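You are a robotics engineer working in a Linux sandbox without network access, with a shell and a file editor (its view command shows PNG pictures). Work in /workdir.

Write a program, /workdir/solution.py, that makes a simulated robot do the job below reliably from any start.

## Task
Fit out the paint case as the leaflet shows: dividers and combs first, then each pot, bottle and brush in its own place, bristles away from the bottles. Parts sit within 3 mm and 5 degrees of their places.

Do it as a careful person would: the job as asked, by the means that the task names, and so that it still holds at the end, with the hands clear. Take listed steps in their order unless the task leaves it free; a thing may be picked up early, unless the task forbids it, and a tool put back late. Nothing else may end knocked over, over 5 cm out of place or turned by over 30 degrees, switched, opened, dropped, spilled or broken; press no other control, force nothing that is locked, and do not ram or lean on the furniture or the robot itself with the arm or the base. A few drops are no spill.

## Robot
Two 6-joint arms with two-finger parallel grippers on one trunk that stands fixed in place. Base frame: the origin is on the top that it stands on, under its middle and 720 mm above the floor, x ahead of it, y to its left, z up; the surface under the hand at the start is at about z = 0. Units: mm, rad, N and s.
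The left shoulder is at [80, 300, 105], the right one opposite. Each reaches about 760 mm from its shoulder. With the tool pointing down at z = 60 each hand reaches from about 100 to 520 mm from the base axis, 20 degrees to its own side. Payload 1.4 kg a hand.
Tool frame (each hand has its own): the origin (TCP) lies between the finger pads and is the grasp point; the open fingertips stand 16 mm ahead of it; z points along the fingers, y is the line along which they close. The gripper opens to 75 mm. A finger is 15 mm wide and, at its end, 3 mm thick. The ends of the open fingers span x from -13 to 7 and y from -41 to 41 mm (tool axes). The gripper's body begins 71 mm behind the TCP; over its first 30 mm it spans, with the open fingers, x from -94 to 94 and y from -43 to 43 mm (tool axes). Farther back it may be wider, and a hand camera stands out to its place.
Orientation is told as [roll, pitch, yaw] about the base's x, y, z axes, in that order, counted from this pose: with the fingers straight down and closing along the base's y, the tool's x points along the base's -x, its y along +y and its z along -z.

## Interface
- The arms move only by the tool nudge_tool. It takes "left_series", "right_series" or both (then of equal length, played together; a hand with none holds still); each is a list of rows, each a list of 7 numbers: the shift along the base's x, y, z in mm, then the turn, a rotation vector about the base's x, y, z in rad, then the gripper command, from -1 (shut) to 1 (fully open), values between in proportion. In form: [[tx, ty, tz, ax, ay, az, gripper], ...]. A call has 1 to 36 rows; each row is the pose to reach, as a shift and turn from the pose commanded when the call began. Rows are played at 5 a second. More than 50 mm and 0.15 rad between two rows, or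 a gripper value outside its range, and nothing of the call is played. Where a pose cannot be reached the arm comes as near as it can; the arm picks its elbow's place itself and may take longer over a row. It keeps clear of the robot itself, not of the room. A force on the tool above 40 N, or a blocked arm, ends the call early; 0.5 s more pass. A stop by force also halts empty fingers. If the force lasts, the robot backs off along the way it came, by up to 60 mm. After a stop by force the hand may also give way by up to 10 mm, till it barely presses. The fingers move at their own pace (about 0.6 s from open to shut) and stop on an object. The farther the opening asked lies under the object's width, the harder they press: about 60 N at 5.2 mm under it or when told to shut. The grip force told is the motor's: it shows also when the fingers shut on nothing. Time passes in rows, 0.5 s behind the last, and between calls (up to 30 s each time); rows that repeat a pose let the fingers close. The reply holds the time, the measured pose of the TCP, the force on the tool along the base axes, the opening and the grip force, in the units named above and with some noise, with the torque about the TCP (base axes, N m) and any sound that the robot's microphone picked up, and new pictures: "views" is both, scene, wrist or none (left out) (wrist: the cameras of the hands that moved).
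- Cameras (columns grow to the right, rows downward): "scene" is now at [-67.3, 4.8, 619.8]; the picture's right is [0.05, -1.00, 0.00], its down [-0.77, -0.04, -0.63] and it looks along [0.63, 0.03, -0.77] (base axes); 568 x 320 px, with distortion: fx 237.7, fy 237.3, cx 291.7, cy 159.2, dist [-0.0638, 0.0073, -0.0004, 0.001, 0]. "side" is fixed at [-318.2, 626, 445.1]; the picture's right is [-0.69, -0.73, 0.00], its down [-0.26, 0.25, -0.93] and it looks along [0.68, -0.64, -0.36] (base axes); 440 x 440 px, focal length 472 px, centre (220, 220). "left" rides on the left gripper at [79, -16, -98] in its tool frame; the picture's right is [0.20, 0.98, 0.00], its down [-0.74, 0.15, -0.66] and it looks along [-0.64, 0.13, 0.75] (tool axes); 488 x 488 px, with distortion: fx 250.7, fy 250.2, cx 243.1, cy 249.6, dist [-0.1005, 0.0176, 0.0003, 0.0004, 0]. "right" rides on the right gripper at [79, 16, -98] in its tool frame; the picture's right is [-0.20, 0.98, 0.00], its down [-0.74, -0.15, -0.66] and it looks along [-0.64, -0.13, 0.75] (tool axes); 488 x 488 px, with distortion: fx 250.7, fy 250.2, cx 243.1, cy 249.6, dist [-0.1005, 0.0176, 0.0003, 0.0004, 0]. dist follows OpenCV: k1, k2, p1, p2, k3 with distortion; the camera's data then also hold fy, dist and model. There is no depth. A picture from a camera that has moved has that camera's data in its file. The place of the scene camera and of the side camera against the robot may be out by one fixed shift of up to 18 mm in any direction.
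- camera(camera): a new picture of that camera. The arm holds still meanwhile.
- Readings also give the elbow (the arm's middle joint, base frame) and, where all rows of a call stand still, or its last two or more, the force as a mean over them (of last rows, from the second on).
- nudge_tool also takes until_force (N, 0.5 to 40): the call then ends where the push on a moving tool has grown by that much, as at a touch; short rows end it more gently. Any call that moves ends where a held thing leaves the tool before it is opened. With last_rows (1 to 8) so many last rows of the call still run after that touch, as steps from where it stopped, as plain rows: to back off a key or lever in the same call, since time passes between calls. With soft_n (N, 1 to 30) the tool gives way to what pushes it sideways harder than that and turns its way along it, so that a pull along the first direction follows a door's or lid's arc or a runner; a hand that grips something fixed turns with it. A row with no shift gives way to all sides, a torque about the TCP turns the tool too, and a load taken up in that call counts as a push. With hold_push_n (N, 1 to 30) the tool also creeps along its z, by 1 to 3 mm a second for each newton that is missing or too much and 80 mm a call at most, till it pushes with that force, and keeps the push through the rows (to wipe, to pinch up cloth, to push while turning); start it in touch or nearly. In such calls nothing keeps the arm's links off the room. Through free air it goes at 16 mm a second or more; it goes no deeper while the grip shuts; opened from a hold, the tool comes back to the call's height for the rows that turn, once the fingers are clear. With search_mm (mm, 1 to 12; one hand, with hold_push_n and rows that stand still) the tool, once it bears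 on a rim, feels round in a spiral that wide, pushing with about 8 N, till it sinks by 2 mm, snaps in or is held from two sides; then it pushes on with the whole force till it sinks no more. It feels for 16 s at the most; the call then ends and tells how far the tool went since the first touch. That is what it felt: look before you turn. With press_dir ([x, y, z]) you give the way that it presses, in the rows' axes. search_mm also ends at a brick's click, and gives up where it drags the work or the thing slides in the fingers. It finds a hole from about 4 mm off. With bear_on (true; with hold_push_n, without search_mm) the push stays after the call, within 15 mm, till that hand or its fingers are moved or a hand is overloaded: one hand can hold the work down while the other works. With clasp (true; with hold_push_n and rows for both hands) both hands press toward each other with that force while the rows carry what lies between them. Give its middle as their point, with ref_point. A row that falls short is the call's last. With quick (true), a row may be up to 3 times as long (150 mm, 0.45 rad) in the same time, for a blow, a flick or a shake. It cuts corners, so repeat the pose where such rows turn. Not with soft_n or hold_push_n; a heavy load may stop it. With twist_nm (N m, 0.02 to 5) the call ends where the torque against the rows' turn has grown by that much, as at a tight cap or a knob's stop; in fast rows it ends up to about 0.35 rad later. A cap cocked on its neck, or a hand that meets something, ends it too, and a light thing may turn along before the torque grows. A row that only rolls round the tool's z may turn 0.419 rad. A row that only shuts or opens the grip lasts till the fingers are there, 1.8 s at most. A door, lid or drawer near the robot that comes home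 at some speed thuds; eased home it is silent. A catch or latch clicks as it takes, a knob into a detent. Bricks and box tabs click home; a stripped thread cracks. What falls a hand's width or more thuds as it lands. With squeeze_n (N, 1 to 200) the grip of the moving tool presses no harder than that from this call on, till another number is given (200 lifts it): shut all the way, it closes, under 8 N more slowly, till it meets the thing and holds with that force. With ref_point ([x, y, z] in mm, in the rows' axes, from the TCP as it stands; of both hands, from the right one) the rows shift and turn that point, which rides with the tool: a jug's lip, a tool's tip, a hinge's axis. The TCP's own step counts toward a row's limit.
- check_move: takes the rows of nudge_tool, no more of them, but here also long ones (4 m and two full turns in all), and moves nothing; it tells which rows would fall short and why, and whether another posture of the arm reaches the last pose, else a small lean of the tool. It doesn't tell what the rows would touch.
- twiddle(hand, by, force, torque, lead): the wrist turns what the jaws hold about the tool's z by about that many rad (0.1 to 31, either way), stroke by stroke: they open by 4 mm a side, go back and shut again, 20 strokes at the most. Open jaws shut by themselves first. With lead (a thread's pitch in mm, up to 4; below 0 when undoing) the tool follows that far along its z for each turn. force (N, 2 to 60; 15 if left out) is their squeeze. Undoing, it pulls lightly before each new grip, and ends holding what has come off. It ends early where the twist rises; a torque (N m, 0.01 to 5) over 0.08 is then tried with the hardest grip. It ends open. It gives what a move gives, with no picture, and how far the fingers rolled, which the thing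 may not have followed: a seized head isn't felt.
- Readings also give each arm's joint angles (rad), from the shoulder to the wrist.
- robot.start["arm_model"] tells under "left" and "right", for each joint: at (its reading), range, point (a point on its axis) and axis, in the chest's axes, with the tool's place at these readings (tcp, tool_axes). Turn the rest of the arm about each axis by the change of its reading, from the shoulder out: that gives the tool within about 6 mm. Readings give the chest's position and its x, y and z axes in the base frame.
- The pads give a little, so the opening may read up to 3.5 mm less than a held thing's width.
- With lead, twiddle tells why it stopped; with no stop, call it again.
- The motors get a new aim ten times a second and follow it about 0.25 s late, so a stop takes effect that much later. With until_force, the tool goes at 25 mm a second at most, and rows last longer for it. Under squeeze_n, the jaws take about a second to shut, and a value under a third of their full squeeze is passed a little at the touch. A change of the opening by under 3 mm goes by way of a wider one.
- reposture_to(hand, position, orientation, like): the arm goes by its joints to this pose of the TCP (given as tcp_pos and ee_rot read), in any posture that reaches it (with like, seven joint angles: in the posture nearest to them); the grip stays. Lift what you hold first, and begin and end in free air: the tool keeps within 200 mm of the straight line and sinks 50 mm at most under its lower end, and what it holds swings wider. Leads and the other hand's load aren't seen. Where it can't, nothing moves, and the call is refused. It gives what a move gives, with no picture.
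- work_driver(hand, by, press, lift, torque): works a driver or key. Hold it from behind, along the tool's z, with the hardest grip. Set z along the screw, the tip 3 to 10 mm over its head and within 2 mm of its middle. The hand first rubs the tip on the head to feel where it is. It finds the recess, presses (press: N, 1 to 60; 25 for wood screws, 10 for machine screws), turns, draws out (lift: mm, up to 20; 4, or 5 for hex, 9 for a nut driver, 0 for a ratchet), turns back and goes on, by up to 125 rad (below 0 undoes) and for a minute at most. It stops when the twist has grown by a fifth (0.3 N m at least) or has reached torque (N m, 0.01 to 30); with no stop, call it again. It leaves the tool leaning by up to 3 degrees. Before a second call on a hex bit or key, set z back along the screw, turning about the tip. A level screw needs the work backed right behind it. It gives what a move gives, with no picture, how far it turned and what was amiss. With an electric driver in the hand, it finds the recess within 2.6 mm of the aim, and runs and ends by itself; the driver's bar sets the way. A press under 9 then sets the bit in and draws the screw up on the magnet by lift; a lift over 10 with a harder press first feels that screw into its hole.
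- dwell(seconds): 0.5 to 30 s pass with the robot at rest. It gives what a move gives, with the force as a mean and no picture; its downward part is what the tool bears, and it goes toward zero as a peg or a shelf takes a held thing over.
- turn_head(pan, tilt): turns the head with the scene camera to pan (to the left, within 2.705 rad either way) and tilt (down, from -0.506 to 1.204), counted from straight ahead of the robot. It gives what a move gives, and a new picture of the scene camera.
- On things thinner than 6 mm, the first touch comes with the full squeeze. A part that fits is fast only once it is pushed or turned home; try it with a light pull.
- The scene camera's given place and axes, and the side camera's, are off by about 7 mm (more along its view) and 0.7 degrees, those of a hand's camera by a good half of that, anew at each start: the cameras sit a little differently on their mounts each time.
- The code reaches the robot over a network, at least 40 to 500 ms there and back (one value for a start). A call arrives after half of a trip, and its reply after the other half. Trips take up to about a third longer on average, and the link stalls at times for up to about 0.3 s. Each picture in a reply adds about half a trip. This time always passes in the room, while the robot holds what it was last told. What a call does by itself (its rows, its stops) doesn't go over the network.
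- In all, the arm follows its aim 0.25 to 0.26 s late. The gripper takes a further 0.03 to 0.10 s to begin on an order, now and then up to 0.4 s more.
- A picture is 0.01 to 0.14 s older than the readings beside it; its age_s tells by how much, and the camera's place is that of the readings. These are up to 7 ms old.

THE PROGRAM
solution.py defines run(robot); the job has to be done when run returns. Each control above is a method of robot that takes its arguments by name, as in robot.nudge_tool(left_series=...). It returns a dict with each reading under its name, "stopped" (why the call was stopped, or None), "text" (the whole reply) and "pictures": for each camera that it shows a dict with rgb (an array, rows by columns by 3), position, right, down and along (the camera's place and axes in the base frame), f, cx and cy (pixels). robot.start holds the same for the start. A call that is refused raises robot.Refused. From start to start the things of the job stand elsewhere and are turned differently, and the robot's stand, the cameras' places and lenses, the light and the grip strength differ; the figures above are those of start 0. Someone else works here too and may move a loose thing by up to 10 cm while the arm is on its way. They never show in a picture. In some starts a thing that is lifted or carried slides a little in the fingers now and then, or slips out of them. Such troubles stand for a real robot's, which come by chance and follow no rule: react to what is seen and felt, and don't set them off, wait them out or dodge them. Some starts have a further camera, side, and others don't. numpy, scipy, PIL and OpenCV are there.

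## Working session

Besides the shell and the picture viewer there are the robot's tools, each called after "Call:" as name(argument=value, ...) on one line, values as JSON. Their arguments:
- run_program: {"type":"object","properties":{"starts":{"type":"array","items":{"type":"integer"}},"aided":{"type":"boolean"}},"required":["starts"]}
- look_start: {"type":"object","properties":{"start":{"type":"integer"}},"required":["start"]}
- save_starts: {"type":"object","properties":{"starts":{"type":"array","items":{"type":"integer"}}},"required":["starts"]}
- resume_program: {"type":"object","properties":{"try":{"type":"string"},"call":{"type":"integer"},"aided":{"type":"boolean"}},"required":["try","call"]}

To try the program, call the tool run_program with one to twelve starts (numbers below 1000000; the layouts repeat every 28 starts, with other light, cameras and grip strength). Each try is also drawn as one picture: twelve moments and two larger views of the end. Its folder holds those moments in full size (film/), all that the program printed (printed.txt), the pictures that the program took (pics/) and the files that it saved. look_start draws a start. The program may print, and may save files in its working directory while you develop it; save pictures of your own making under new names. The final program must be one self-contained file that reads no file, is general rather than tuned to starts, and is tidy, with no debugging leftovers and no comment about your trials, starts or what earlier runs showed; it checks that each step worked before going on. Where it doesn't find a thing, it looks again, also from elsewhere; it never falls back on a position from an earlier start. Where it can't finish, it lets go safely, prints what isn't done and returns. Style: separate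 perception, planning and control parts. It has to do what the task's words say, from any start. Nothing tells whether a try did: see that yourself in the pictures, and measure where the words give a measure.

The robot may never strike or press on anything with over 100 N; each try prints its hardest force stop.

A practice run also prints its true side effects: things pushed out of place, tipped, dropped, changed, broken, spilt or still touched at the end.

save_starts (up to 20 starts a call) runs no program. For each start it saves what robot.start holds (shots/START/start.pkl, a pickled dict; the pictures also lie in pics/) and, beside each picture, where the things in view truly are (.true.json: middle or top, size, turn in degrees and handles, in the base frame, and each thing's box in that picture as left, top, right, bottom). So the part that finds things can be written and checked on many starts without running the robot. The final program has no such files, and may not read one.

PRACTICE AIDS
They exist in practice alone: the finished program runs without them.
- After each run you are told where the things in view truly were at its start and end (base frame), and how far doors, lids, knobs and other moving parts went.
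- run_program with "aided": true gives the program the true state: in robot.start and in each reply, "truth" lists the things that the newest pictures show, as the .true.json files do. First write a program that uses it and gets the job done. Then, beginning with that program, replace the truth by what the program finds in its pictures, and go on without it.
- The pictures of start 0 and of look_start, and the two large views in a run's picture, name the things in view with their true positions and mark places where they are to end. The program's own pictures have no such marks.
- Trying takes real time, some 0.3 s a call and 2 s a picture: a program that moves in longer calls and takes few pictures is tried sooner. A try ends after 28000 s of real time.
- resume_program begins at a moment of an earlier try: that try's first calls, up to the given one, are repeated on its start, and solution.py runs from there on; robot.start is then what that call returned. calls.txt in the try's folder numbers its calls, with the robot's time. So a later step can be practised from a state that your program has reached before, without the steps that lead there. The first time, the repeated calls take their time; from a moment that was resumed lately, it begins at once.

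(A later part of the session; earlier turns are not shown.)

```bash
cd /workdir; cat dev/cal_case.py dev/ba_case.py dev/cal_arm2.py dev/cal_finger.py dev/mont.py dev/zoom.py; tail -60 solution.py
```

```text
import sys; sys.path.insert(0,'dev')
from vis import *
import pickle
from scipy.optimize import least_squares
np.set_printoptions(precision=2,suppress=True,linewidth=200)
PAR=dict(wall=10.,floor=12.,pitch=45.,sw=6.01,sd=4.5,lx=34.,lw=6.02,ld=4.51,g1=-32.,g2=62.,gw=13.,gx0=-83.,gx1=13.,gz=7.,bz=30.,by=-87.,bx=18.,h1=-58.,h2=-8.,hy=-111.,hr=17.,H=44.)
def case(p,ns=None):
    g=type('P',(),p); X,Y=95-g.wall,145-g.wall
    cut=[[(-X,X),(g.by,Y),(g.floor,60)],[(g.bx,X),(-Y,Y),(g.floor,60)],[(-X,X),(-Y,Y),(g.bz,60)],[(g.lx-g.lw/2,g.lx+g.lw/2),(-Y-g.ld,Y+g.ld),(g.floor,60)]]
    cut+=[[(0,X+g.sd),(k*g.pitch-g.sw/2,k*g.pitch+g.sw/2),(g.floor,60)] for k in range(-2,3)]
    for c in cut[4:]: c[0]=(g.bx,X+g.sd)
    cut+=[[(g.gx0,g.gx1),(y-g.gw/2,y+g.gw/2),(g.gz,60)] for y in (g.g1,g.g2)]
    E,S=box_edges([[(-95,95),(-145,145),(0,g.H)]],cut)
    E=[e for e in E if e[0][2]>0 or e[1][2]>0]
    if ns is None: ns=[max(1,int(np.linalg.norm(e[1]-e[0])/3)) for e in E]
    assert len(ns)==len(E)
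    P=[];D=[];CV=[]
    for (a,b,n1,n2,cv),n in zip(E,ns):
        P.append(a+(b-a)*((np.arange(n)+.5)/n)[:,None]); D.append(np.tile((b-a)/np.linalg.norm(b-a),(n,1))); CV+=[cv]*n
    t=np.arange(36)/36*2*np.pi
    for x in (g.h1,g.h2):
        P.append(np.c_[x+g.hr*np.cos(t),g.hy+g.hr*np.sin(t),0*t+g.bz]); D.append(np.c_[-np.sin(t),np.cos(t),0*t]); CV+=[True]*36
    return np.vstack(P),np.vstack(D),S,ns,np.array(CV)
def visible(view,P,D,S,h,w):
    eye=view.pose[:3,3]; ok=~box_hides(S,eye,P); Pt=app(MOUNT[h]@inv(view.pose),P)
    for eq in finger_hulls(h,w): ok&=~hull_hides(eq,MOUNT[h][:3,3],Pt,5)
    uv,n,L=normals(view,P,D)
    return ok&view.inside(uv)&(app(inv(view.pose),P)[:,2]>20)&(L>.25)
def coarse(view,P,D):
    t=cv2.GaussianBlur(view.tone,(0,0),1); gx=cv2.Sobel(t,-1,1,0)/8; gy=cv2.Sobel(t,-1,0,1)/8
    A,B,C=(gx*gx).mean(2),(gx*gy).mean(2),(gy*gy).mean(2); maps=[]
    for k in range(12):
        c,s=np.cos(k*np.pi/12),np.sin(k*np.pi/12); a=np.sqrt(np.maximum(A*c*c+2*B*c*s+C*s*s,0)); b=np.sqrt(np.maximum(A+C-a*a,0))
        m=np.maximum(a-2*b,0); m=m/(m+4); maps.append(cv2.GaussianBlur(cv2.dilate(m,np.ones((3,3))),(0,0),1.5))
    maps=np.array(maps); uv,n,_=normals(view,P,D); k=np.round(np.arctan2(n[:,1],n[:,0])/np.pi*12).astype(int)%12
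    Pc=app(inv(view.pose),P); best=[]
    G=[(a,b,c) for a in np.arange(-.12,.121,.012) for b in np.arange(-.12,.121,.012) for c in np.arange(-.1,.101,.025)]
    u=view.proj_cam(np.einsum('gij,nj->gni',Rot.from_rotvec(G).as_matrix(),Pc)); u=np.clip(u.round().astype(int),0,487)
    sc=maps[k[None],u[...,1],u[...,0]].mean(1)
    return [view.pose@T(rv(G[i]).T,[0,0,0]) for i in np.argsort(-sc)[:4]]
def load(run):
    L=pickle.load(open(f'runs/{run}/log.pkl','rb')); out=[]
    c=[t for t in L[0][1]['truth'] if 'case' in t['name']][0]; W=T(rv([0,0,np.radians(c['yaw']+90)]),[*c['centre'][:2],0])
    for tag,r in L[1:]:
        for h,p in r['pictures'].items(): out.append(dict(run=run,h=h,r=r,W=W,view=View(p,inv(W)@cam(p)),w=r[h+'_width'],cmd=tag[1]))
    return out
if __name__=='__main__':
    obs=sum([load(r) for r in ('005_start0','005_start12','005_start25')],[])
    P,D,S,ns,CV=case(PAR)
    for o in obs:
        v=o['view']; ok=visible(v,P,D,S,o['h'],o['w']); res=[]
        for C in coarse(v,P[ok][::3],D[ok][::3]):
            v.pose=C
            for reaches in ((10,8,6,4),(4,3,2,2)):
                ok=visible(v,P,D,S,o['h'],o['w']); M,i=fit(v,P[ok],D[ok],v.pose[:3,3],[10]*3+[.1]*3,reaches); v.pose=inv(M)@v.pose
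            res.append(((i['ok']&(np.abs(i['r'])<1)).mean(),v.pose))
        o['q'],v.pose=max(res,key=lambda x:x[0])
    print(np.array([o['q'] for o in obs]))
    pickle.dump([o['view'].pose for o in obs],open('dev/poses0.pkl','wb'))
    ims=[draw(o['view'],P[visible(o['view'],P,D,S,o['h'],o['w'])],sc=1.6) for o in (obs[26],obs[28],obs[25],obs[5])]
    cv2.imwrite('v/a.png',np.vstack([np.hstack(ims[:2]),np.hstack(ims[2:])]))
import sys; sys.path.insert(0,'dev')
from cal_case import *
obs=sum([load(r) for r in ('005_start0','005_start12','005_start25')],[])
for o,C in zip(obs,pickle.load(open('dev/poses0.pkl','rb'))): o['view'].pose=C
par=dict(PAR); names=[k for k in par]
for it,reach in enumerate((6,5,4,3,2.5,2,2,2)):
    P,D,S,ns,CV=case(par); dP=[]
    for k in names:
        p=dict(par); p[k]+=1e-4; dP.append((case(p,ns)[0]-P)/1e-4)
    dP=np.array(dP); H=np.eye(len(names)+3)*1e-2; b=np.zeros(len(names)+3); qs=[]
    for o in obs:
        v=o['view']; ok=visible(v,P,D,S,o['h'],o['w'])
        M,i=fit(v,P[ok],D[ok],v.pose[:3,3],[10]*3+[.1]*3,(reach,)); v.pose=inv(M)@v.pose
        o['q']=(i['ok']&(np.abs(i['r'])<1)).mean(); qs.append(o['q']); o['rms']=np.sqrt((i['w']*i['r']**2).sum()/i['w'].sum())
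        if o['q']<.75: continue
        Q=P[ok]; n=i['n']; f=lambda Q:(v.project(Q)*n).sum(1); f0=f(Q)
        G=np.array([(f(Q+e*.01)-f0)/.01 for e in np.eye(3)]).T
        Jp=np.c_[G,np.cross(Q,G)]; uv=v.project(Q)
        Jq=np.c_[np.einsum('knj,nj->nk',dP[:,ok],G),((uv-v.c)*n).sum(1)/250,n]
        w=i['w']*np.where(CV[ok],1,.3); r=f0-i['goal']
        A=(Jp.T*w)@Jp; B=(Jp.T*w)@Jq; Jr=Jq-Jp@np.linalg.solve(A,B)
        H+=(Jr.T*w)@Jr; b+=(Jr.T*w)@r
    m=len(names); d=-np.linalg.solve(H[:m,:m],b[:m])
    for k,x in zip(names,d): par[k]+=x*(1.5 if it<5 else 1)
    print(np.median(qs),np.median([o['rms'] for o in obs]),'f,cx,cy',-np.linalg.solve(H,b)[m:],flush=True)
print({k:round(v,2) for k,v in par.items()}); print(np.array(qs))
pickle.dump((par,[o['view'].pose for o in obs],qs),open('dev/poses1.pkl','wb'))
import sys; sys.path.insert(0,'dev')
from vis import *
import pickle
from scipy.optimize import least_squares
np.set_printoptions(precision=2,suppress=True,linewidth=200)
obs=pickle.load(open('dev/armobs.pkl','rb'))
def chain(q):
    P=[];A=[]; R=rv([0,0,-q[0]]); p=np.array([60.,300,105]); P.append(p);A.append(np.array([0,0,-1.]))
    p=p+R@[20,0,0]; t=R[:,1]; P.append(p);A.append(t)
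    p=p+R@rv([0,q[1],0])@[0,0,264.]; P.append(p);A.append(t)
    p=p+R@rv([0,q[1]+q[2]-.24,0])@[0,0,252.3]; P.append(p);A.append(t)
    R=R@rv([0,q[1]+q[2]+q[3],0]); p=p+R@[0,0,74.]; P.append(p);A.append(-R[:,0])
    R=R@rv([np.pi/2-q[4],0,0]); P.append(p);A.append(-R[:,2]); R=R@rv([0,0,-q[5]])
    return T(R,p+R@[44,0,166.3]),np.array(P),np.array(A)
def fk(q,h):
    M=chain(q)[0]; return M if h=='left' else MIR@M@MIR
def grav(q):
    M,P,A=chain(q); tau=np.zeros(6)
    for m,c,n in ((1.2,(P[1]+P[2])/2,2),(.9,(P[2]+P[3])/2,3),(.45,P[3]*.3+P[4]*.7,4),(.4,P[4]+M[:3,2]*20,5),(.75,P[4]+M[:3,2]*80+M[:3,0]*5,6)):
        for i in range(n): tau[i]+=A[i]@np.cross(c-P[i],[0,0,-9.81*m])/1000
    return tau
if __name__=='__main__':
  print(np.abs(fk(obs[0]['j'],'left')-obs[0]['Tr']).max())
  for o in obs: o['g']=grav(o['j']); o['dir']=np.clip((o['jc']-o['j'])/.003,-1,1)
  for key in ('j','jr'):
   for run in ('005_start0','005_start12','005_start25'):
    for h in ('left','right'):
        O=[o for o in obs if o['run']==run and o['h']==h]
        for name,use in (('off',(0,0,0)),('grav',(1,0,0)),('grav+back',(1,1,0)),('grav+scale',(1,0,1))):
            def res(x,full=False):
                R=[]
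                for o in O:
                    q=o[key]+x[:6]+use[0]*x[15:21]*o['g']+use[1]*x[21:27]*o['dir']+use[2]*x[27:33]*(o['j']-[.7,.4,1.2,1.2,1.6,.3])
                    C=fk(q,h)@T(rv(x[9:12]),x[6:9])@MOUNT[h]; Ct=o['W']@T(rv([0,0,x[14]]),[*x[12:14],0])@o['C']
                    a=C@inv(MOUNT[h]); b=Ct@inv(MOUNT[h])
                    R.append(np.r_[a[:3,3]-b[:3,3],logR(a[:3,:3]@b[:3,:3].T)*200])
                if full: return np.array(R)
                return np.r_[np.ravel(R),x/np.r_[[.05]*6,[3]*3,[.007]*3,.3,.3,.005,[.01]*6,[.01]*6,[.03]*6]*.5]
            x=least_squares(res,np.zeros(33),x_scale=np.r_[[.05]*6,[3]*3,[.007]*3,.3,.3,.005,[.01]*18],max_nfev=6).x
            print(key,run,h,name,'rms',res(x,1).std(0),'off',x[:6]*57.3,'mnt',x[6:9],x[9:12]*57.3,*( ['g',x[15:21]*57.3] if name=='grav' else ['b',x[21:27]*57.3] if use[1] else ['s',x[27:33]*100] if use[2] else []))
   break
import sys; sys.path.insert(0,'dev')
from vis import *
import pickle
np.set_printoptions(precision=2,suppress=True,linewidth=200)
# stations: z, xnear_in, y_in(near), xnear_out, t_near, xfar, t_far
F0=np.array([[16,5.5,0,5.5,2.2,-3,2.0],[13,7,0,7,3.0,-6,2.6],[-12,7.5,0,7,8,-26,6],[-49,8,0,6.5,24.5,-55,18],[-60,8,0,6.5,24.5,-60,18]],float)
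def verts(F,sg,w):
    return np.array([[(xi,sg*(w/2+yi),z),(xo,sg*(w/2+t),z),(xf,sg*(w/2+tf),z),(xf,sg*w/2,z)] for z,xi,yi,xo,t,xf,tf in F])
NS=(2,10,16,4)
def samples(F,w):
    P=[];D=[]
    for sg in (-1,1):
        V=verts(F,sg,w)
        for i,n in enumerate(NS):
            for j in range(4):
                a,b=V[i,j],V[i+1,j]; P.append(a+(b-a)*((np.arange(n)+.5)/n)[:,None]); D.append(np.tile((b-a)/np.linalg.norm(b-a),(n,1)))
        for j in range(4):
            a,b=V[0,j],V[0,(j+1)%4]; P.append(a+(b-a)*np.array([[.4],[.6]])); D.append(np.tile((b-a)/np.linalg.norm(b-a),(2,1)))
    return np.vstack(P),np.vstack(D)
def hulls(F,w):
    return [ConvexHull(verts(F,sg,w)[i:i+2].reshape(-1,3)).equations for sg in (-1,1) for i in range(len(F)-1)]+[ConvexHull([(x,y,z) for x in (-60,8) for y in (-62,62) for z in (-58,-130)]).equations]
def silhouette(v,F,w):
    P,D=samples(F,w); uv,n,_=normals(v,P,D); eye=v.pose[:3,3]; H=hulls(F,w); hit=[]
    for s in (-.4,.4,-4,4):
        far=eye+v.rays(uv+s*n)*400; hit.append(np.any([hull_hides(e,eye,far) for e in H],0))
    ok=(hit[0]!=hit[1])&np.where(hit[0],~hit[3],~hit[2])&v.inside(uv)
    return ok,np.where(hit[0],1.,-1.)
if __name__=='__main__':
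    G={}
    for run in ('005_start0','005_start12','005_start25'):
        for tag,r in pickle.load(open(f'runs/{run}/log.pkl','rb'))[1:]:
            for h,p in r['pictures'].items():
                w=r[h+'_width']; w=min((0,18.75,37.5,56.25,75),key=lambda x:abs(x-w)) if len(sys.argv)>1 else w
                G.setdefault((run,h),[]).append((View(p,MOUNT[h]),w))
    for s in range(32):
        r=pickle.load(open(f'shots/{s}/start.pkl','rb'))
        for h in ('left','right'): G[(s,h)]=[(View(r['pictures'][h],MOUNT[h]),75.)]
    X={k:np.zeros(6) for k in G}; F=F0.copy(); free=np.ones(F.shape,bool); free[4]=False; free[:2,2]=False
    sigF=np.ones(F.shape)*2; sigF[:,5]=5; L=np.diag(1/np.array([2.5]*3+[.005]*3)**2)
    for it,reach in enumerate((14,12,10,8,6,5,4,3,3,2.5,2,2,2,2)):
        m=free.sum(); H=np.diag(1/sigF[free]**2); b=H@(F-F0)[free]; keep={}; qs=[]
        for k,vs in G.items():
            A=L.copy(); a=L@X[k]; B=np.zeros((6,m)); C=np.zeros((m,m)); c=np.zeros(m); q=[]
            for v,w in vs:
                v.pose=twist(X[k],MOUNT[k[1]][:3,3])@MOUNT[k[1]]
                ok,sign=silhouette(v,F,w); P,D=samples(F,w); dP=[]
                for i,j in zip(*np.nonzero(free)):
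                    E=F.copy(); E[i,j]+=1; dP.append((samples(E,w)[0]-P)[ok])
                P=P[ok]; uv,n,_=normals(v,P,D[ok]); off,st=v.edges(uv,n,reach,sign[ok])
                f=lambda Q:(v.project(Q)*n).sum(1); g=np.array([(f(P+e*.01)-f(P))/.01 for e in np.eye(3)]).T
                Jp=-np.c_[g,np.cross(P-v.pose[:3,3],g)]; Jq=np.einsum('knj,nj->nk',np.array(dP),g); r=-off
                W=st/(st+5)/(1+(r/max(.5,reach*.35))**2)**2/len(vs)**.5*2; q.append(np.mean((np.abs(r)<.7)&(st>0)))
                A+=(Jp.T*W)@Jp; a+=(Jp.T*W)@r; B+=(Jp.T*W)@Jq; C+=(Jq.T*W)@Jq; c+=(Jq.T*W)@r
            Ai=np.linalg.inv(A); H+=C-B.T@Ai@B; b+=c-B.T@Ai@a; keep[k]=(Ai,a,B); qs.append(np.mean(q))
        d=-np.linalg.solve(H,b)*(it>=2); F[free]+=d; F[4,1:5]=F[3,1:5]
        for k,(Ai,a,B) in keep.items(): X[k]=X[k]-Ai@(a+B@d)
        print(reach,np.median(qs),np.min(qs),flush=True)
    print(F); A=np.array(list(X.values()))*[1,1,1,57.3,57.3,57.3]; print(A[:6]); print(A[6::2].mean(0),A[7::2].mean(0),A[6:].std(0),np.abs(A).max(0)); print(np.array(qs))
    pickle.dump((F,X),open('dev/finger.pkl','wb'))
    ims=[]
    for v,w in [G[('005_start0','left')][i] for i in (4,2)]+[G[('005_start12','right')][i] for i in (4,3)]:
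        ok,_=silhouette(v,F,w); ims.append(draw(v,samples(F,w)[0][ok],sc=2)[360:780,:])
    cv2.imwrite('v/a.png',np.vstack([np.hstack(ims[:2]),np.hstack(ims[2:])]))
import sys,cv2,numpy as np
out=sys.argv[1]; cols=int(sys.argv[2]); sc=float(sys.argv[3]); rot=int(sys.argv[4]); fs=sys.argv[5:]
ims=[]
for f in fs:
    im=cv2.imread(f)
    if rot: im=im[::-1,::-1].copy()
    im=cv2.resize(im,None,fx=sc,fy=sc,interpolation=cv2.INTER_CUBIC if sc>1 else cv2.INTER_AREA)
    cv2.putText(im,f.split('/')[-1][:-4],(3,14),0,.5,(0,255,255),1); ims.append(im)
H=max(i.shape[0] for i in ims);W=max(i.shape[1] for i in ims)
ims=[cv2.copyMakeBorder(i,0,H-i.shape[0],0,W-i.shape[1],0) for i in ims]
while len(ims)%cols: ims.append(ims[0]*0)
cv2.imwrite(out,np.vstack([np.hstack(ims[i:i+cols]) for i in range(0,len(ims),cols)]))
import sys,cv2,numpy as np
def zoom(im,x0,y0,x1,y1,sc,gamma=1.0,step=20):
    z=cv2.resize(im[y0:y1,x0:x1],None,fx=sc,fy=sc,interpolation=cv2.INTER_CUBIC)
    z=(255*(z/255.)**gamma).astype(np.uint8)
    for x in range((x0//step+1)*step,x1,step):
        X=int((x-x0+.5)*sc); cv2.line(z,(X,0),(X,8),(0,255,255)); cv2.putText(z,str(x),(X-12,20),0,.4,(0,255,255))
    for y in range((y0//step+1)*step,y1,step):
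        Y=int((y-y0+.5)*sc); cv2.line(z,(0,Y),(8,Y),(0,255,255)); cv2.putText(z,str(y),(10,Y+4),0,.4,(0,255,255))
    return z
if __name__=='__main__':
    a=sys.argv; cv2.imwrite(a[1],zoom(cv2.imread(a[2]),*map(int,a[3:7]),float(a[7]),float(a[8]) if len(a)>8 else 1))
def margin(M,h):
    q=ik(M,h)
    return -1 if q is None else min((q-RNG[:,0]).min(),(RNG[:,1]-q).min())
def pose(p,yaw=0,lean=0,roll=0):
    return T(rv([0,0,yaw])@rv([0,-lean,0])@rv([roll,0,0])@R0,p)
import pickle
LOG=[]
class A:
    def __init__(s,robot):
        s.r=robot; s.last=robot.start; s.g={'left':1,'right':1}
        s.cmd={h:tool(s.last,h) for h in s.g}; LOG.append((None,robot.start))
    def rec(s,tag,r):
        s.last=r; LOG.append((tag,r)); return r
    def rows(s,h,Ms,views=None,g=None,**kw):
        if g is not None: s.g[h]=g
        C=s.cmd[h]
        rows=[list(M[:3,3]-C[:3,3])+list(logR(M[:3,:3]@C[:3,:3].T))+[s.g[h]] for M in Ms]
        kw[h+'_series']=[[float(v) for v in r] for r in rows]
        if views: kw['views']=views
        s.cmd[h]=Ms[-1]
        r=s.rec((h,Ms[-1]),s.r.nudge_tool(**kw))
        if 'out of reach' in r['text'] or r['stopped']: print('!!',r['stopped'],[l for l in r['text'].split('\n') if 'reach' in l])
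        return r
    def move(s,h,M,views=None,g=None,hold=2,step=30,**kw):
        C=s.cmd[h]; d=M[:3,3]-C[:3,3]; w=logR(M[:3,:3]@C[:3,:3].T)
        n=int(max(np.linalg.norm(d)/step,np.linalg.norm(w)/0.12))+1
        Ms=[T(rv(w*k/n)@C[:3,:3],C[:3,3]+d*k/n) for k in range(1,n+1)]
        return s.rows(h,Ms+[Ms[-1]]*hold,views,g,**kw)
    def err(s,h):
        M=tool(s.last,h); C=s.cmd[h]
        return M[:3,3]-C[:3,3], logR(M[:3,:3]@C[:3,:3].T)
np.set_printoptions(precision=3,suppress=True,linewidth=200)
def run(robot):
    a=A(robot); rng=np.random.default_rng(2); tr=robot.start['truth']
    find=lambda n:[np.array(t['centre']) for t in tr if n in t['name']]
    def views(h,c,n,d=(30,80),z=(85,130),yaw=(-1.6,1.6),lean=(-.1,.6),gs=(1,)):
        k=0;tries=0
        while k<n and tries<3000:
            tries+=1; y=rng.uniform(*yaw); l=rng.uniform(*lean); zz=rng.uniform(*z); dd=rng.uniform(*d)-(zz-c[2])*np.tan(l+.2)
            M=pose([c[0]+dd*np.cos(y),c[1]+dd*np.sin(y),zz+40*max(l,0)],y,l,rng.uniform(-.25,.25))
            C=a.cmd[h]; dp=M[:3,3]-C[:3,3]; w=logR(M[:3,:3]@C[:3,:3].T)
            if M[0,3]>470 or min(margin(T(rv(w*j/10)@C[:3,:3],C[:3,3]+dp*j/10),h) for j in range(1,11))<0.06: continue
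            if robot.check_move(**{h+'_series':[[*map(float,dp),*map(float,w),1]]})['text'].count('fall short'): continue
            a.move(h,M,'wrist',g=gs[k%len(gs)]); k+=1
    a.move('left',pose([390,250,150],0,.3)); a.move('right',pose([390,-300,150],0,.3))
    views('left',find('short')[2],8,z=(70,110))
    views('left',np.array([260,310,20]),8,z=(70,130))
    views('left',find('long')[0],8,z=(70,120),yaw=(-1.6,.5))
    views('left',find('comb')[0],6,z=(65,90),yaw=(-1.6,.3))
    a.move('left',pose([350,120,150],0,.3))
    for p,l in (([480,-40,150],.6),([500,-60,120],.5),([510,-70,135],.5),([520,-50,150],.55),([500,-90,130],.7),([520,-80,125],.4)):
        a.move('left',pose(p,-.1,l),'wrist')
    a.move('left',pose([350,120,150],0,.5)); a.move('left',pose([390,300,150],0,.3))
    views('right',find('oil')[0],6,z=(105,130))
    views('right',np.array([290,-290,30]),6,z=(105,130))
    views('right',find('yellow')[0],4,z=(100,120),yaw=(-.5,1.6))
    a.move('right',pose([350,-120,150],0,.3))
    for p,l in (([500,-90,120],.5),([515,-100,135],.5),([520,-80,150],.55),([520,-90,120],.4)):
        a.move('right',pose(p,.1,l),'wrist')
    pickle.dump(LOG,open('log.pkl','wb'))
```

View /workdir/start0/pics/000_scene.png

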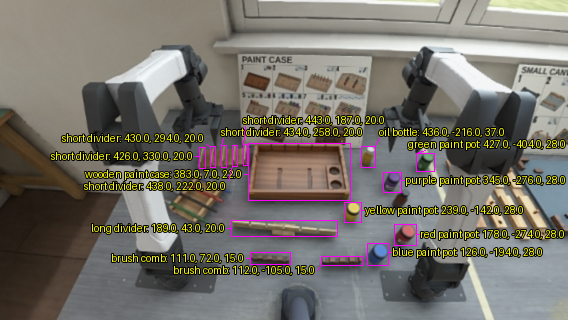

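View /workdir/v/ov0.png

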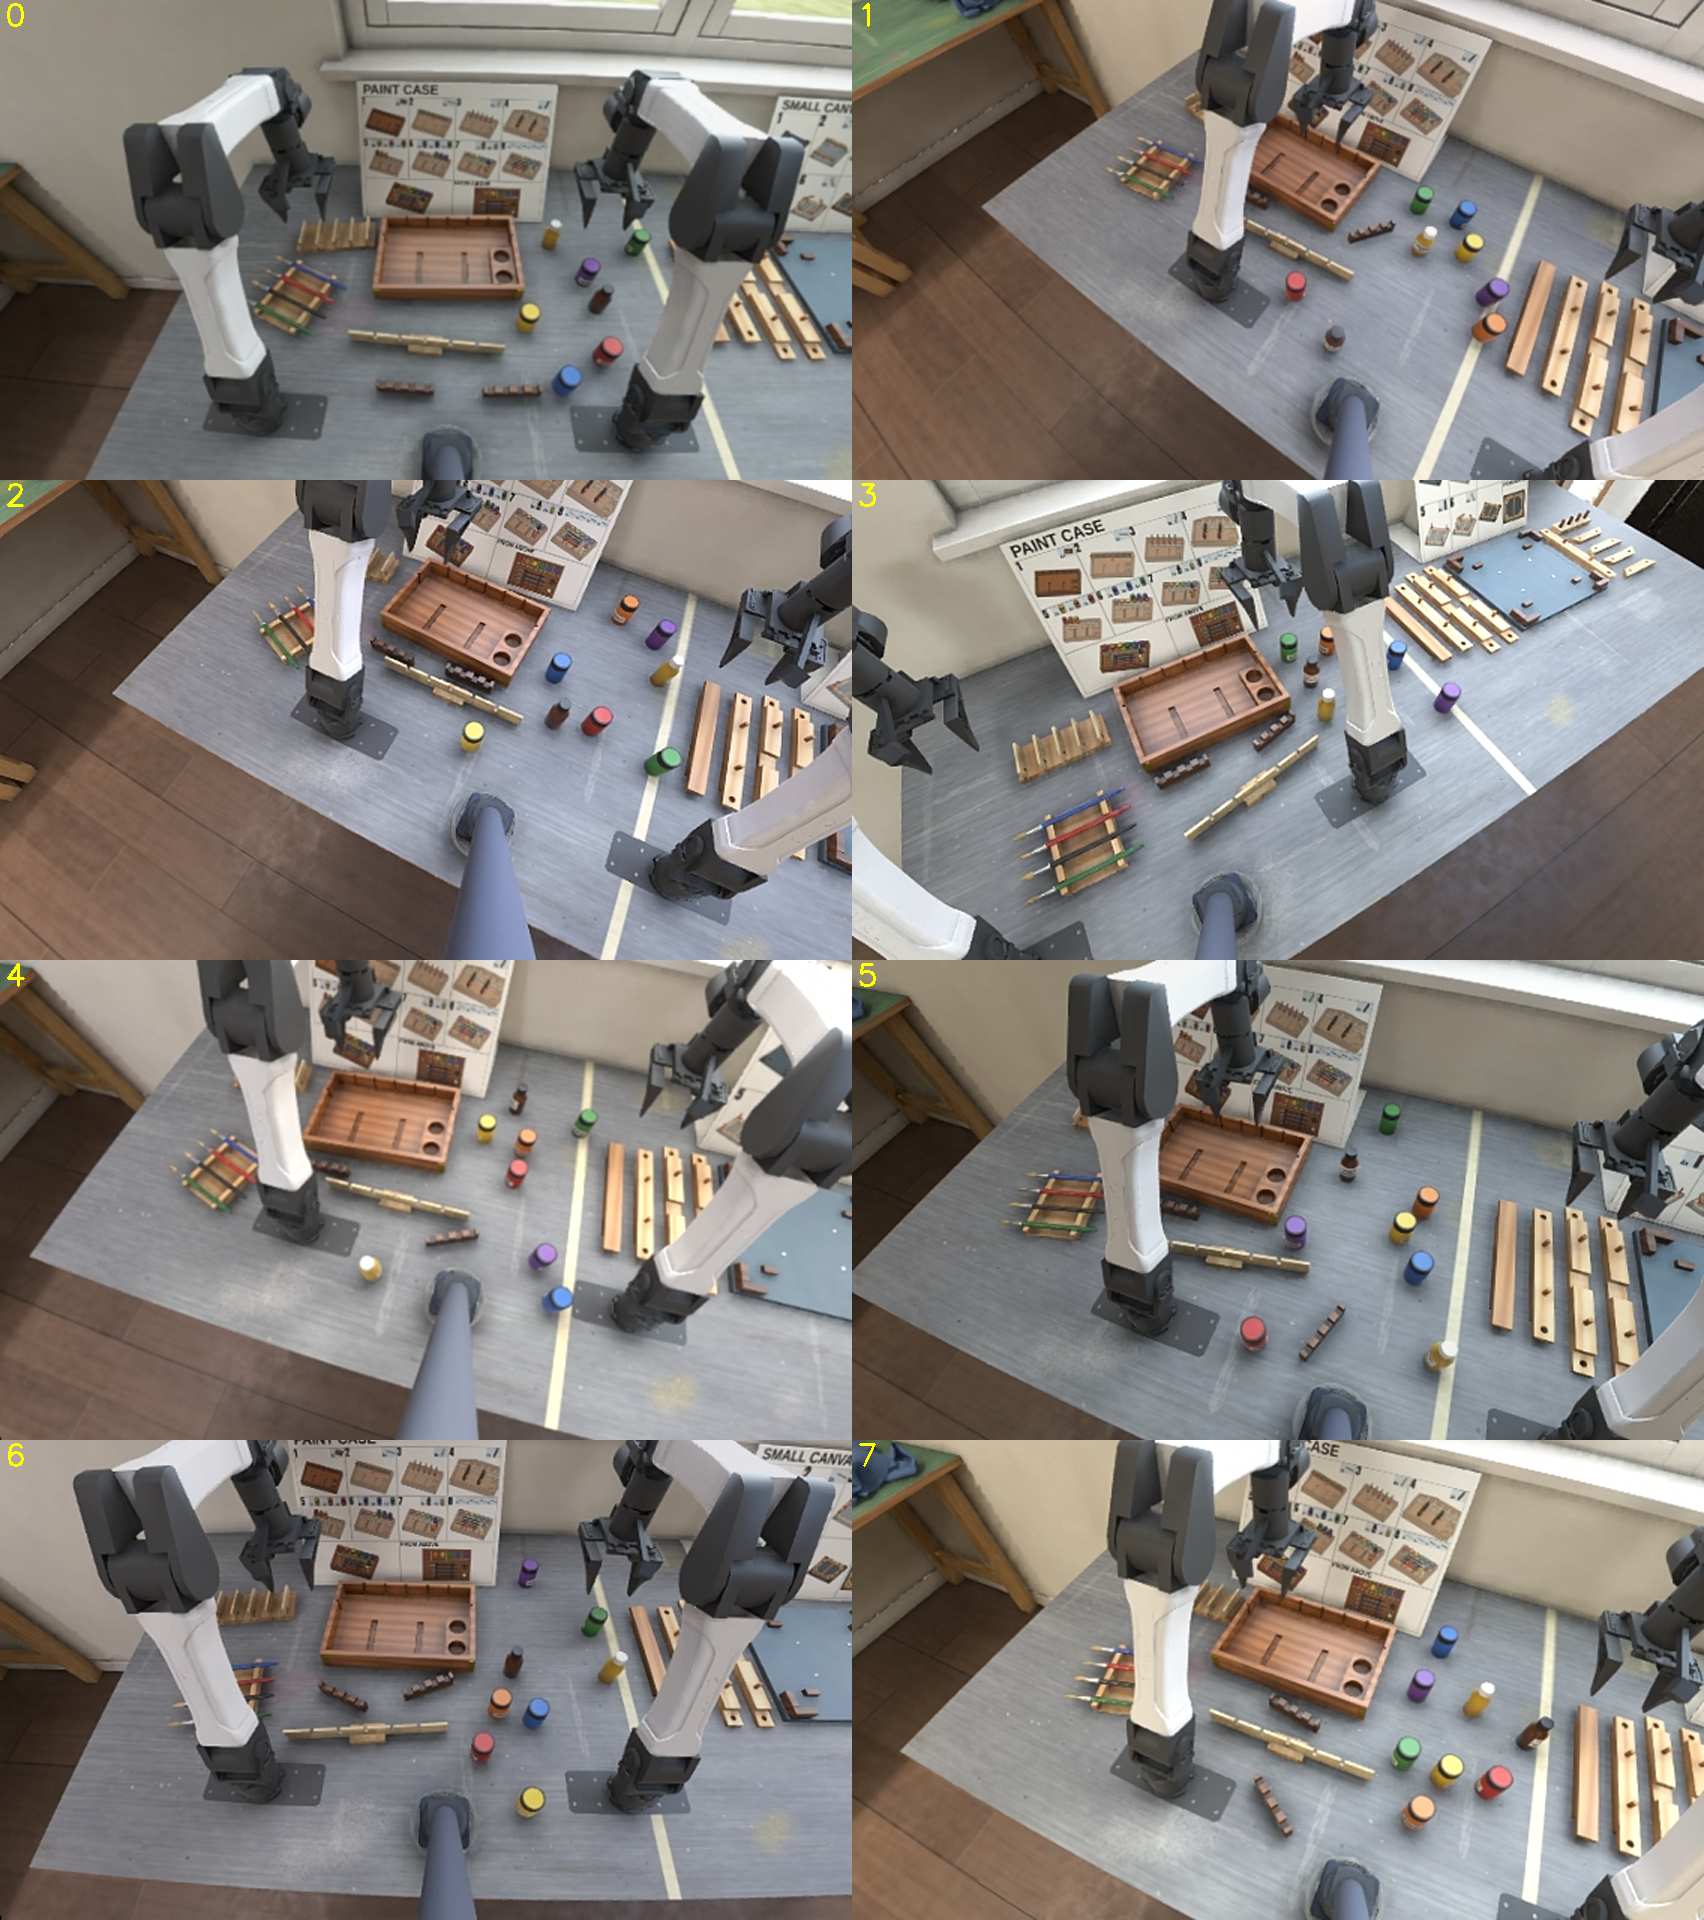

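```bash
cd /workdir; ls runs/006_start0/pics/*.png | tr '\n' ' '; python dev/mont.py v/a.png 4 1 1 $(ls runs/006_start0/pics/*left.png | sed -n '2,17p')
```

```text
runs/006_start0/pics/000_left.png runs/006_start0/pics/000_right.png runs/006_start0/pics/000_scene.png runs/006_start0/pics/000_side.png runs/006_start0/pics/004_left.png runs/006_start0/pics/007_left.png runs/006_start0/pics/009_left.png runs/006_start0/pics/012_left.png runs/006_start0/pics/014_left.png runs/006_start0/pics/017_left.png runs/006_start0/pics/019_left.png runs/006_start0/pics/022_left.png runs/006_start0/pics/024_left.png runs/006_start0/pics/027_left.png runs/006_start0/pics/029_left.png runs/006_start0/pics/032_left.png runs/006_start0/pics/035_left.png runs/006_start0/pics/037_left.png runs/006_start0/pics/040_left.png runs/006_start0/pics/042_left.png runs/006_start0/pics/044_left.png runs/006_start0/pics/047_left.png runs/006_start0/pics/049_left.png runs/006_start0/pics/052_left.png runs/006_start0/pics/054_left.png runs/006_start0/pics/057_left.png runs/006_start0/pics/059_left.png runs/006_start0/pics/062_left.png runs/006_start0/pics/065_left.png runs/006_start0/pics/068_left.png runs/006_start0/pics/070_left.png runs/006_start0/pics/073_left.png runs/006_start0/pics/075_left.png runs/006_start0/pics/078_left.png runs/006_start0/pics/081_left.png runs/006_start0/pics/082_left.png runs/006_start0/pics/083_left.png runs/006_start0/pics/084_left.png runs/006_start0/pics/085_left.png runs/006_start0/pics/087_left.png runs/006_start0/pics/092_right.png runs/006_start0/pics/094_right.png runs/006_start0/pics/097_right.png runs/006_start0/pics/099_right.png runs/006_start0/pics/101_right.png runs/006_start0/pics/104_right.png runs/006_start0/pics/106_right.png runs/006_start0/pics/108_right.png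 runs/006_start0/pics/110_right.png runs/006_start0/pics/113_right.png runs/006_start0/pics/115_right.png runs/006_start0/pics/118_right.png runs/006_start0/pics/120_right.png runs/006_start0/pics/122_right.png runs/006_start0/pics/124_right.png runs/006_start0/pics/127_right.png runs/006_start0/pics/129_right.png runs/006_start0/pics/130_right.png runs/006_start0/pics/132_right.png runs/006_start0/pics/133_right.png 
```

View /workdir/v/a.png

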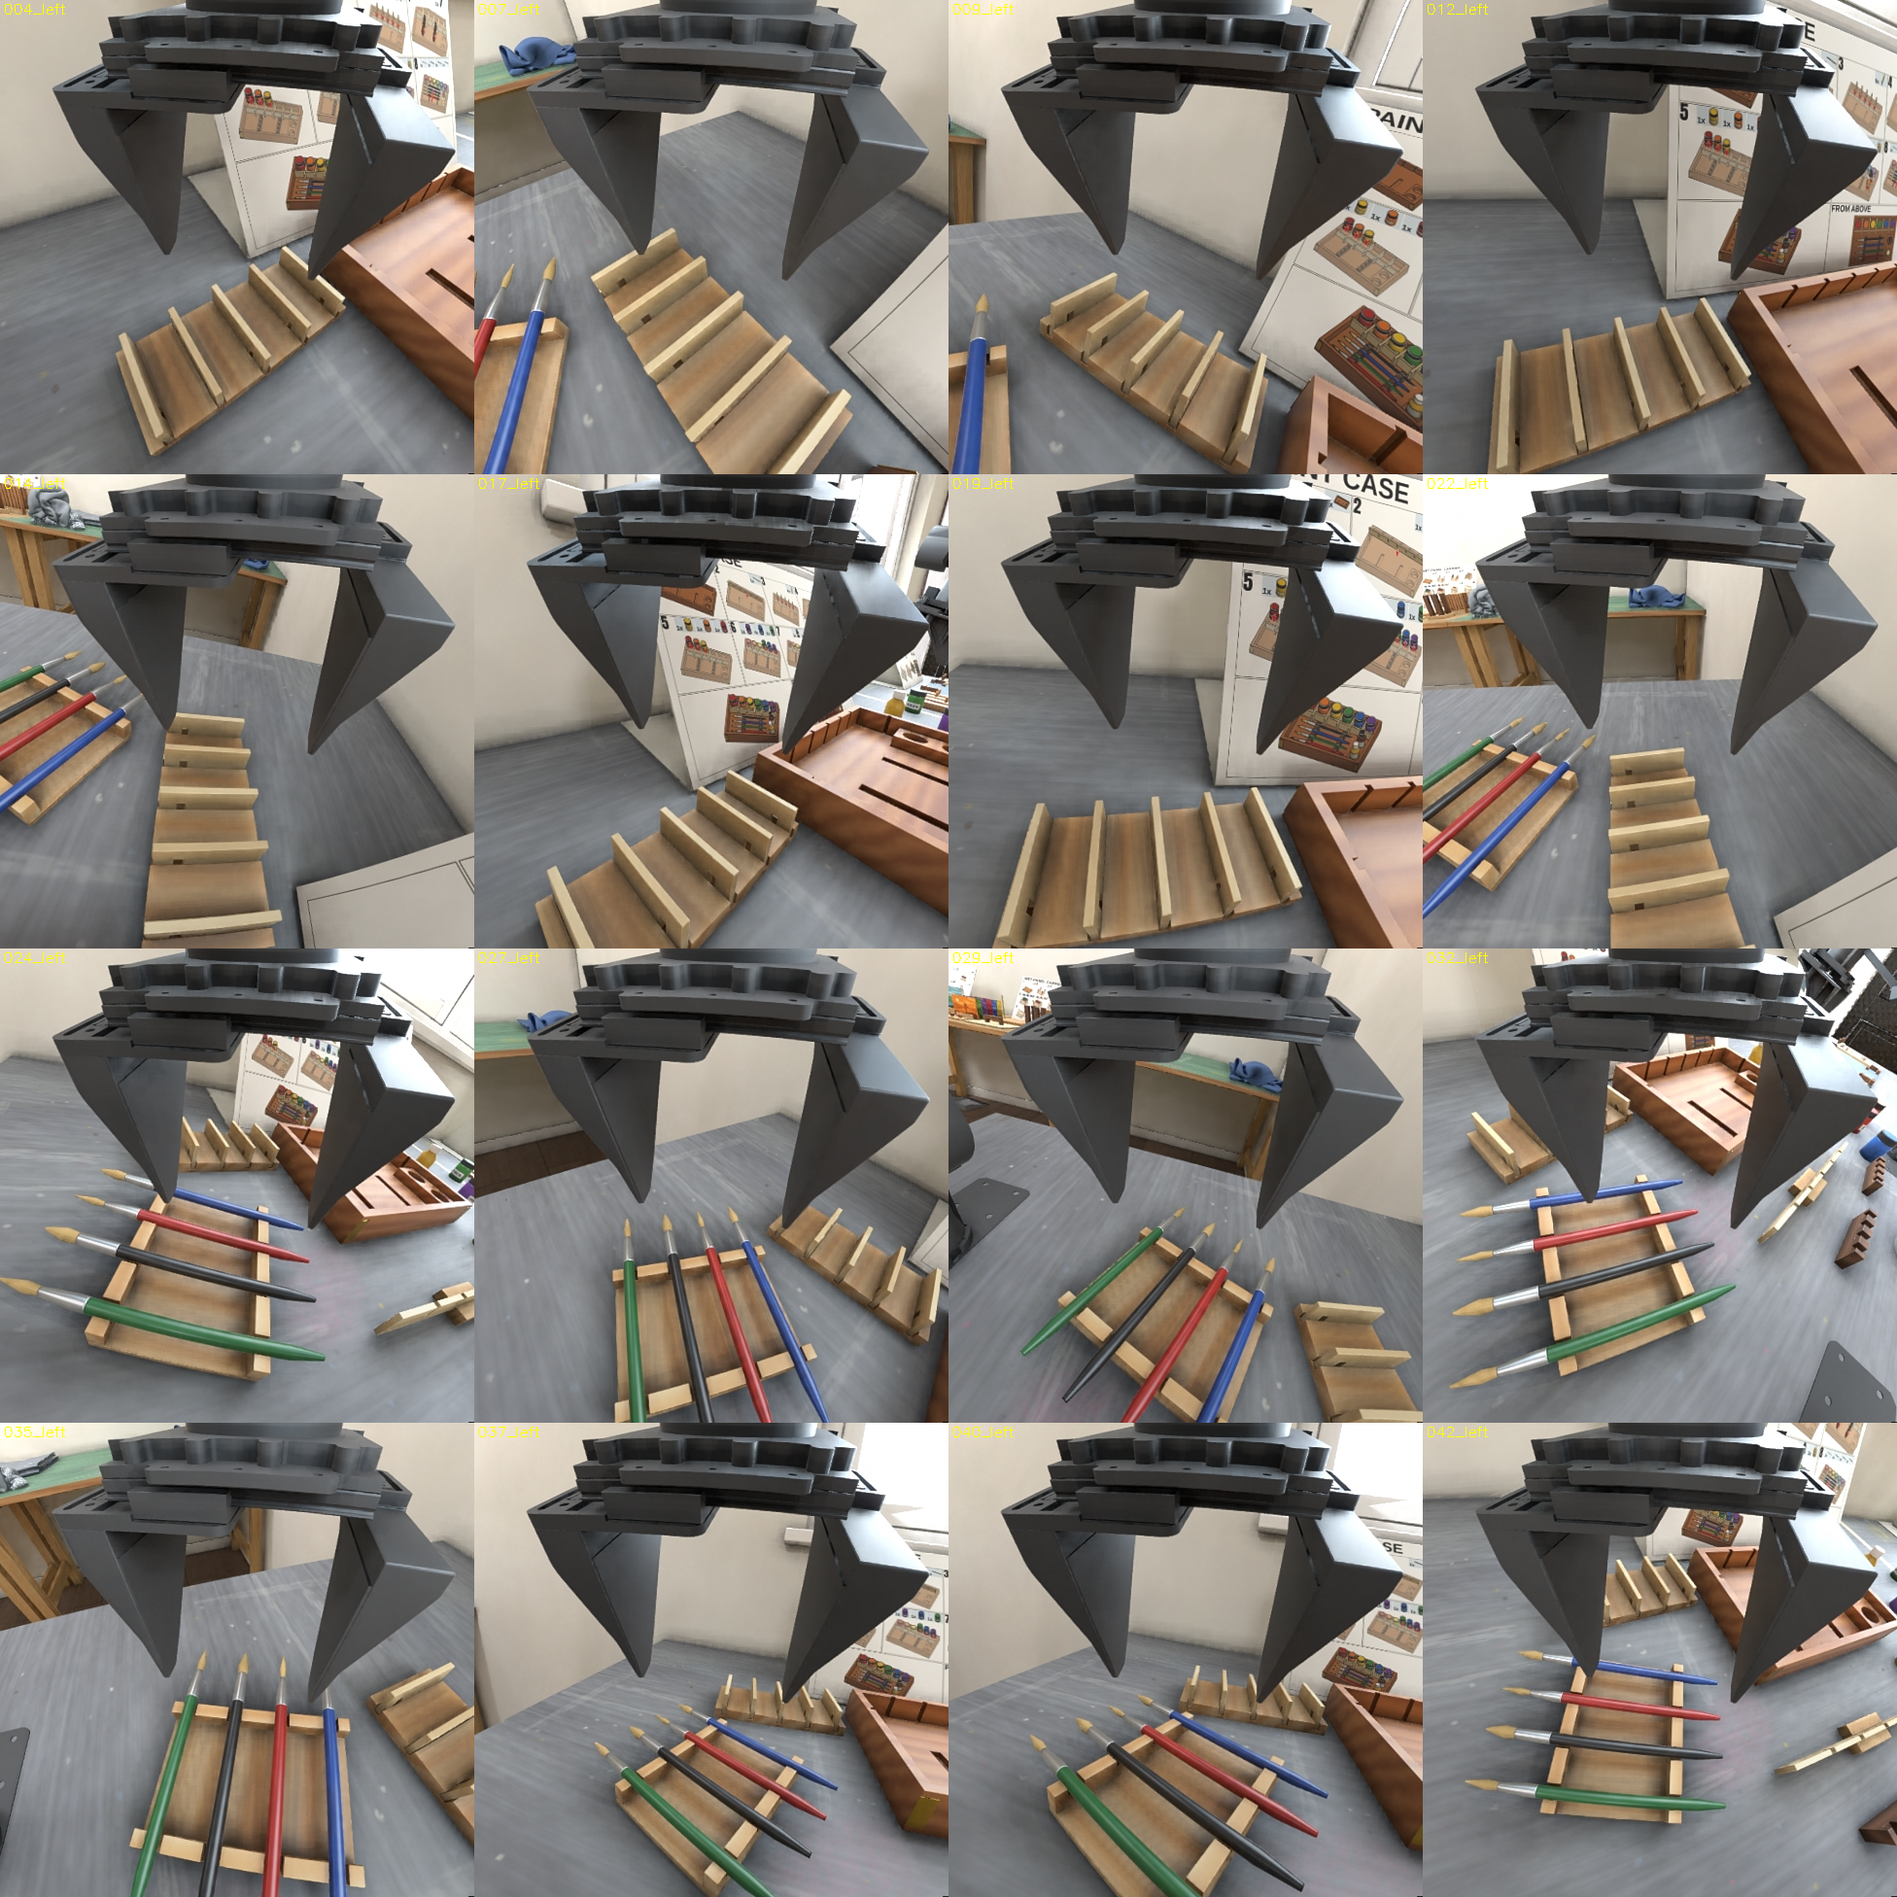

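```bash
cd /workdir; P=runs/006_start0/pics; python dev/mont.py v/a.png 4 1 1 $P/0{44,47,52,57,59,62,65,68,70,75}_left.png $P/{092,097,106,110,118,122}_right.png
```

```text
(no output)
```

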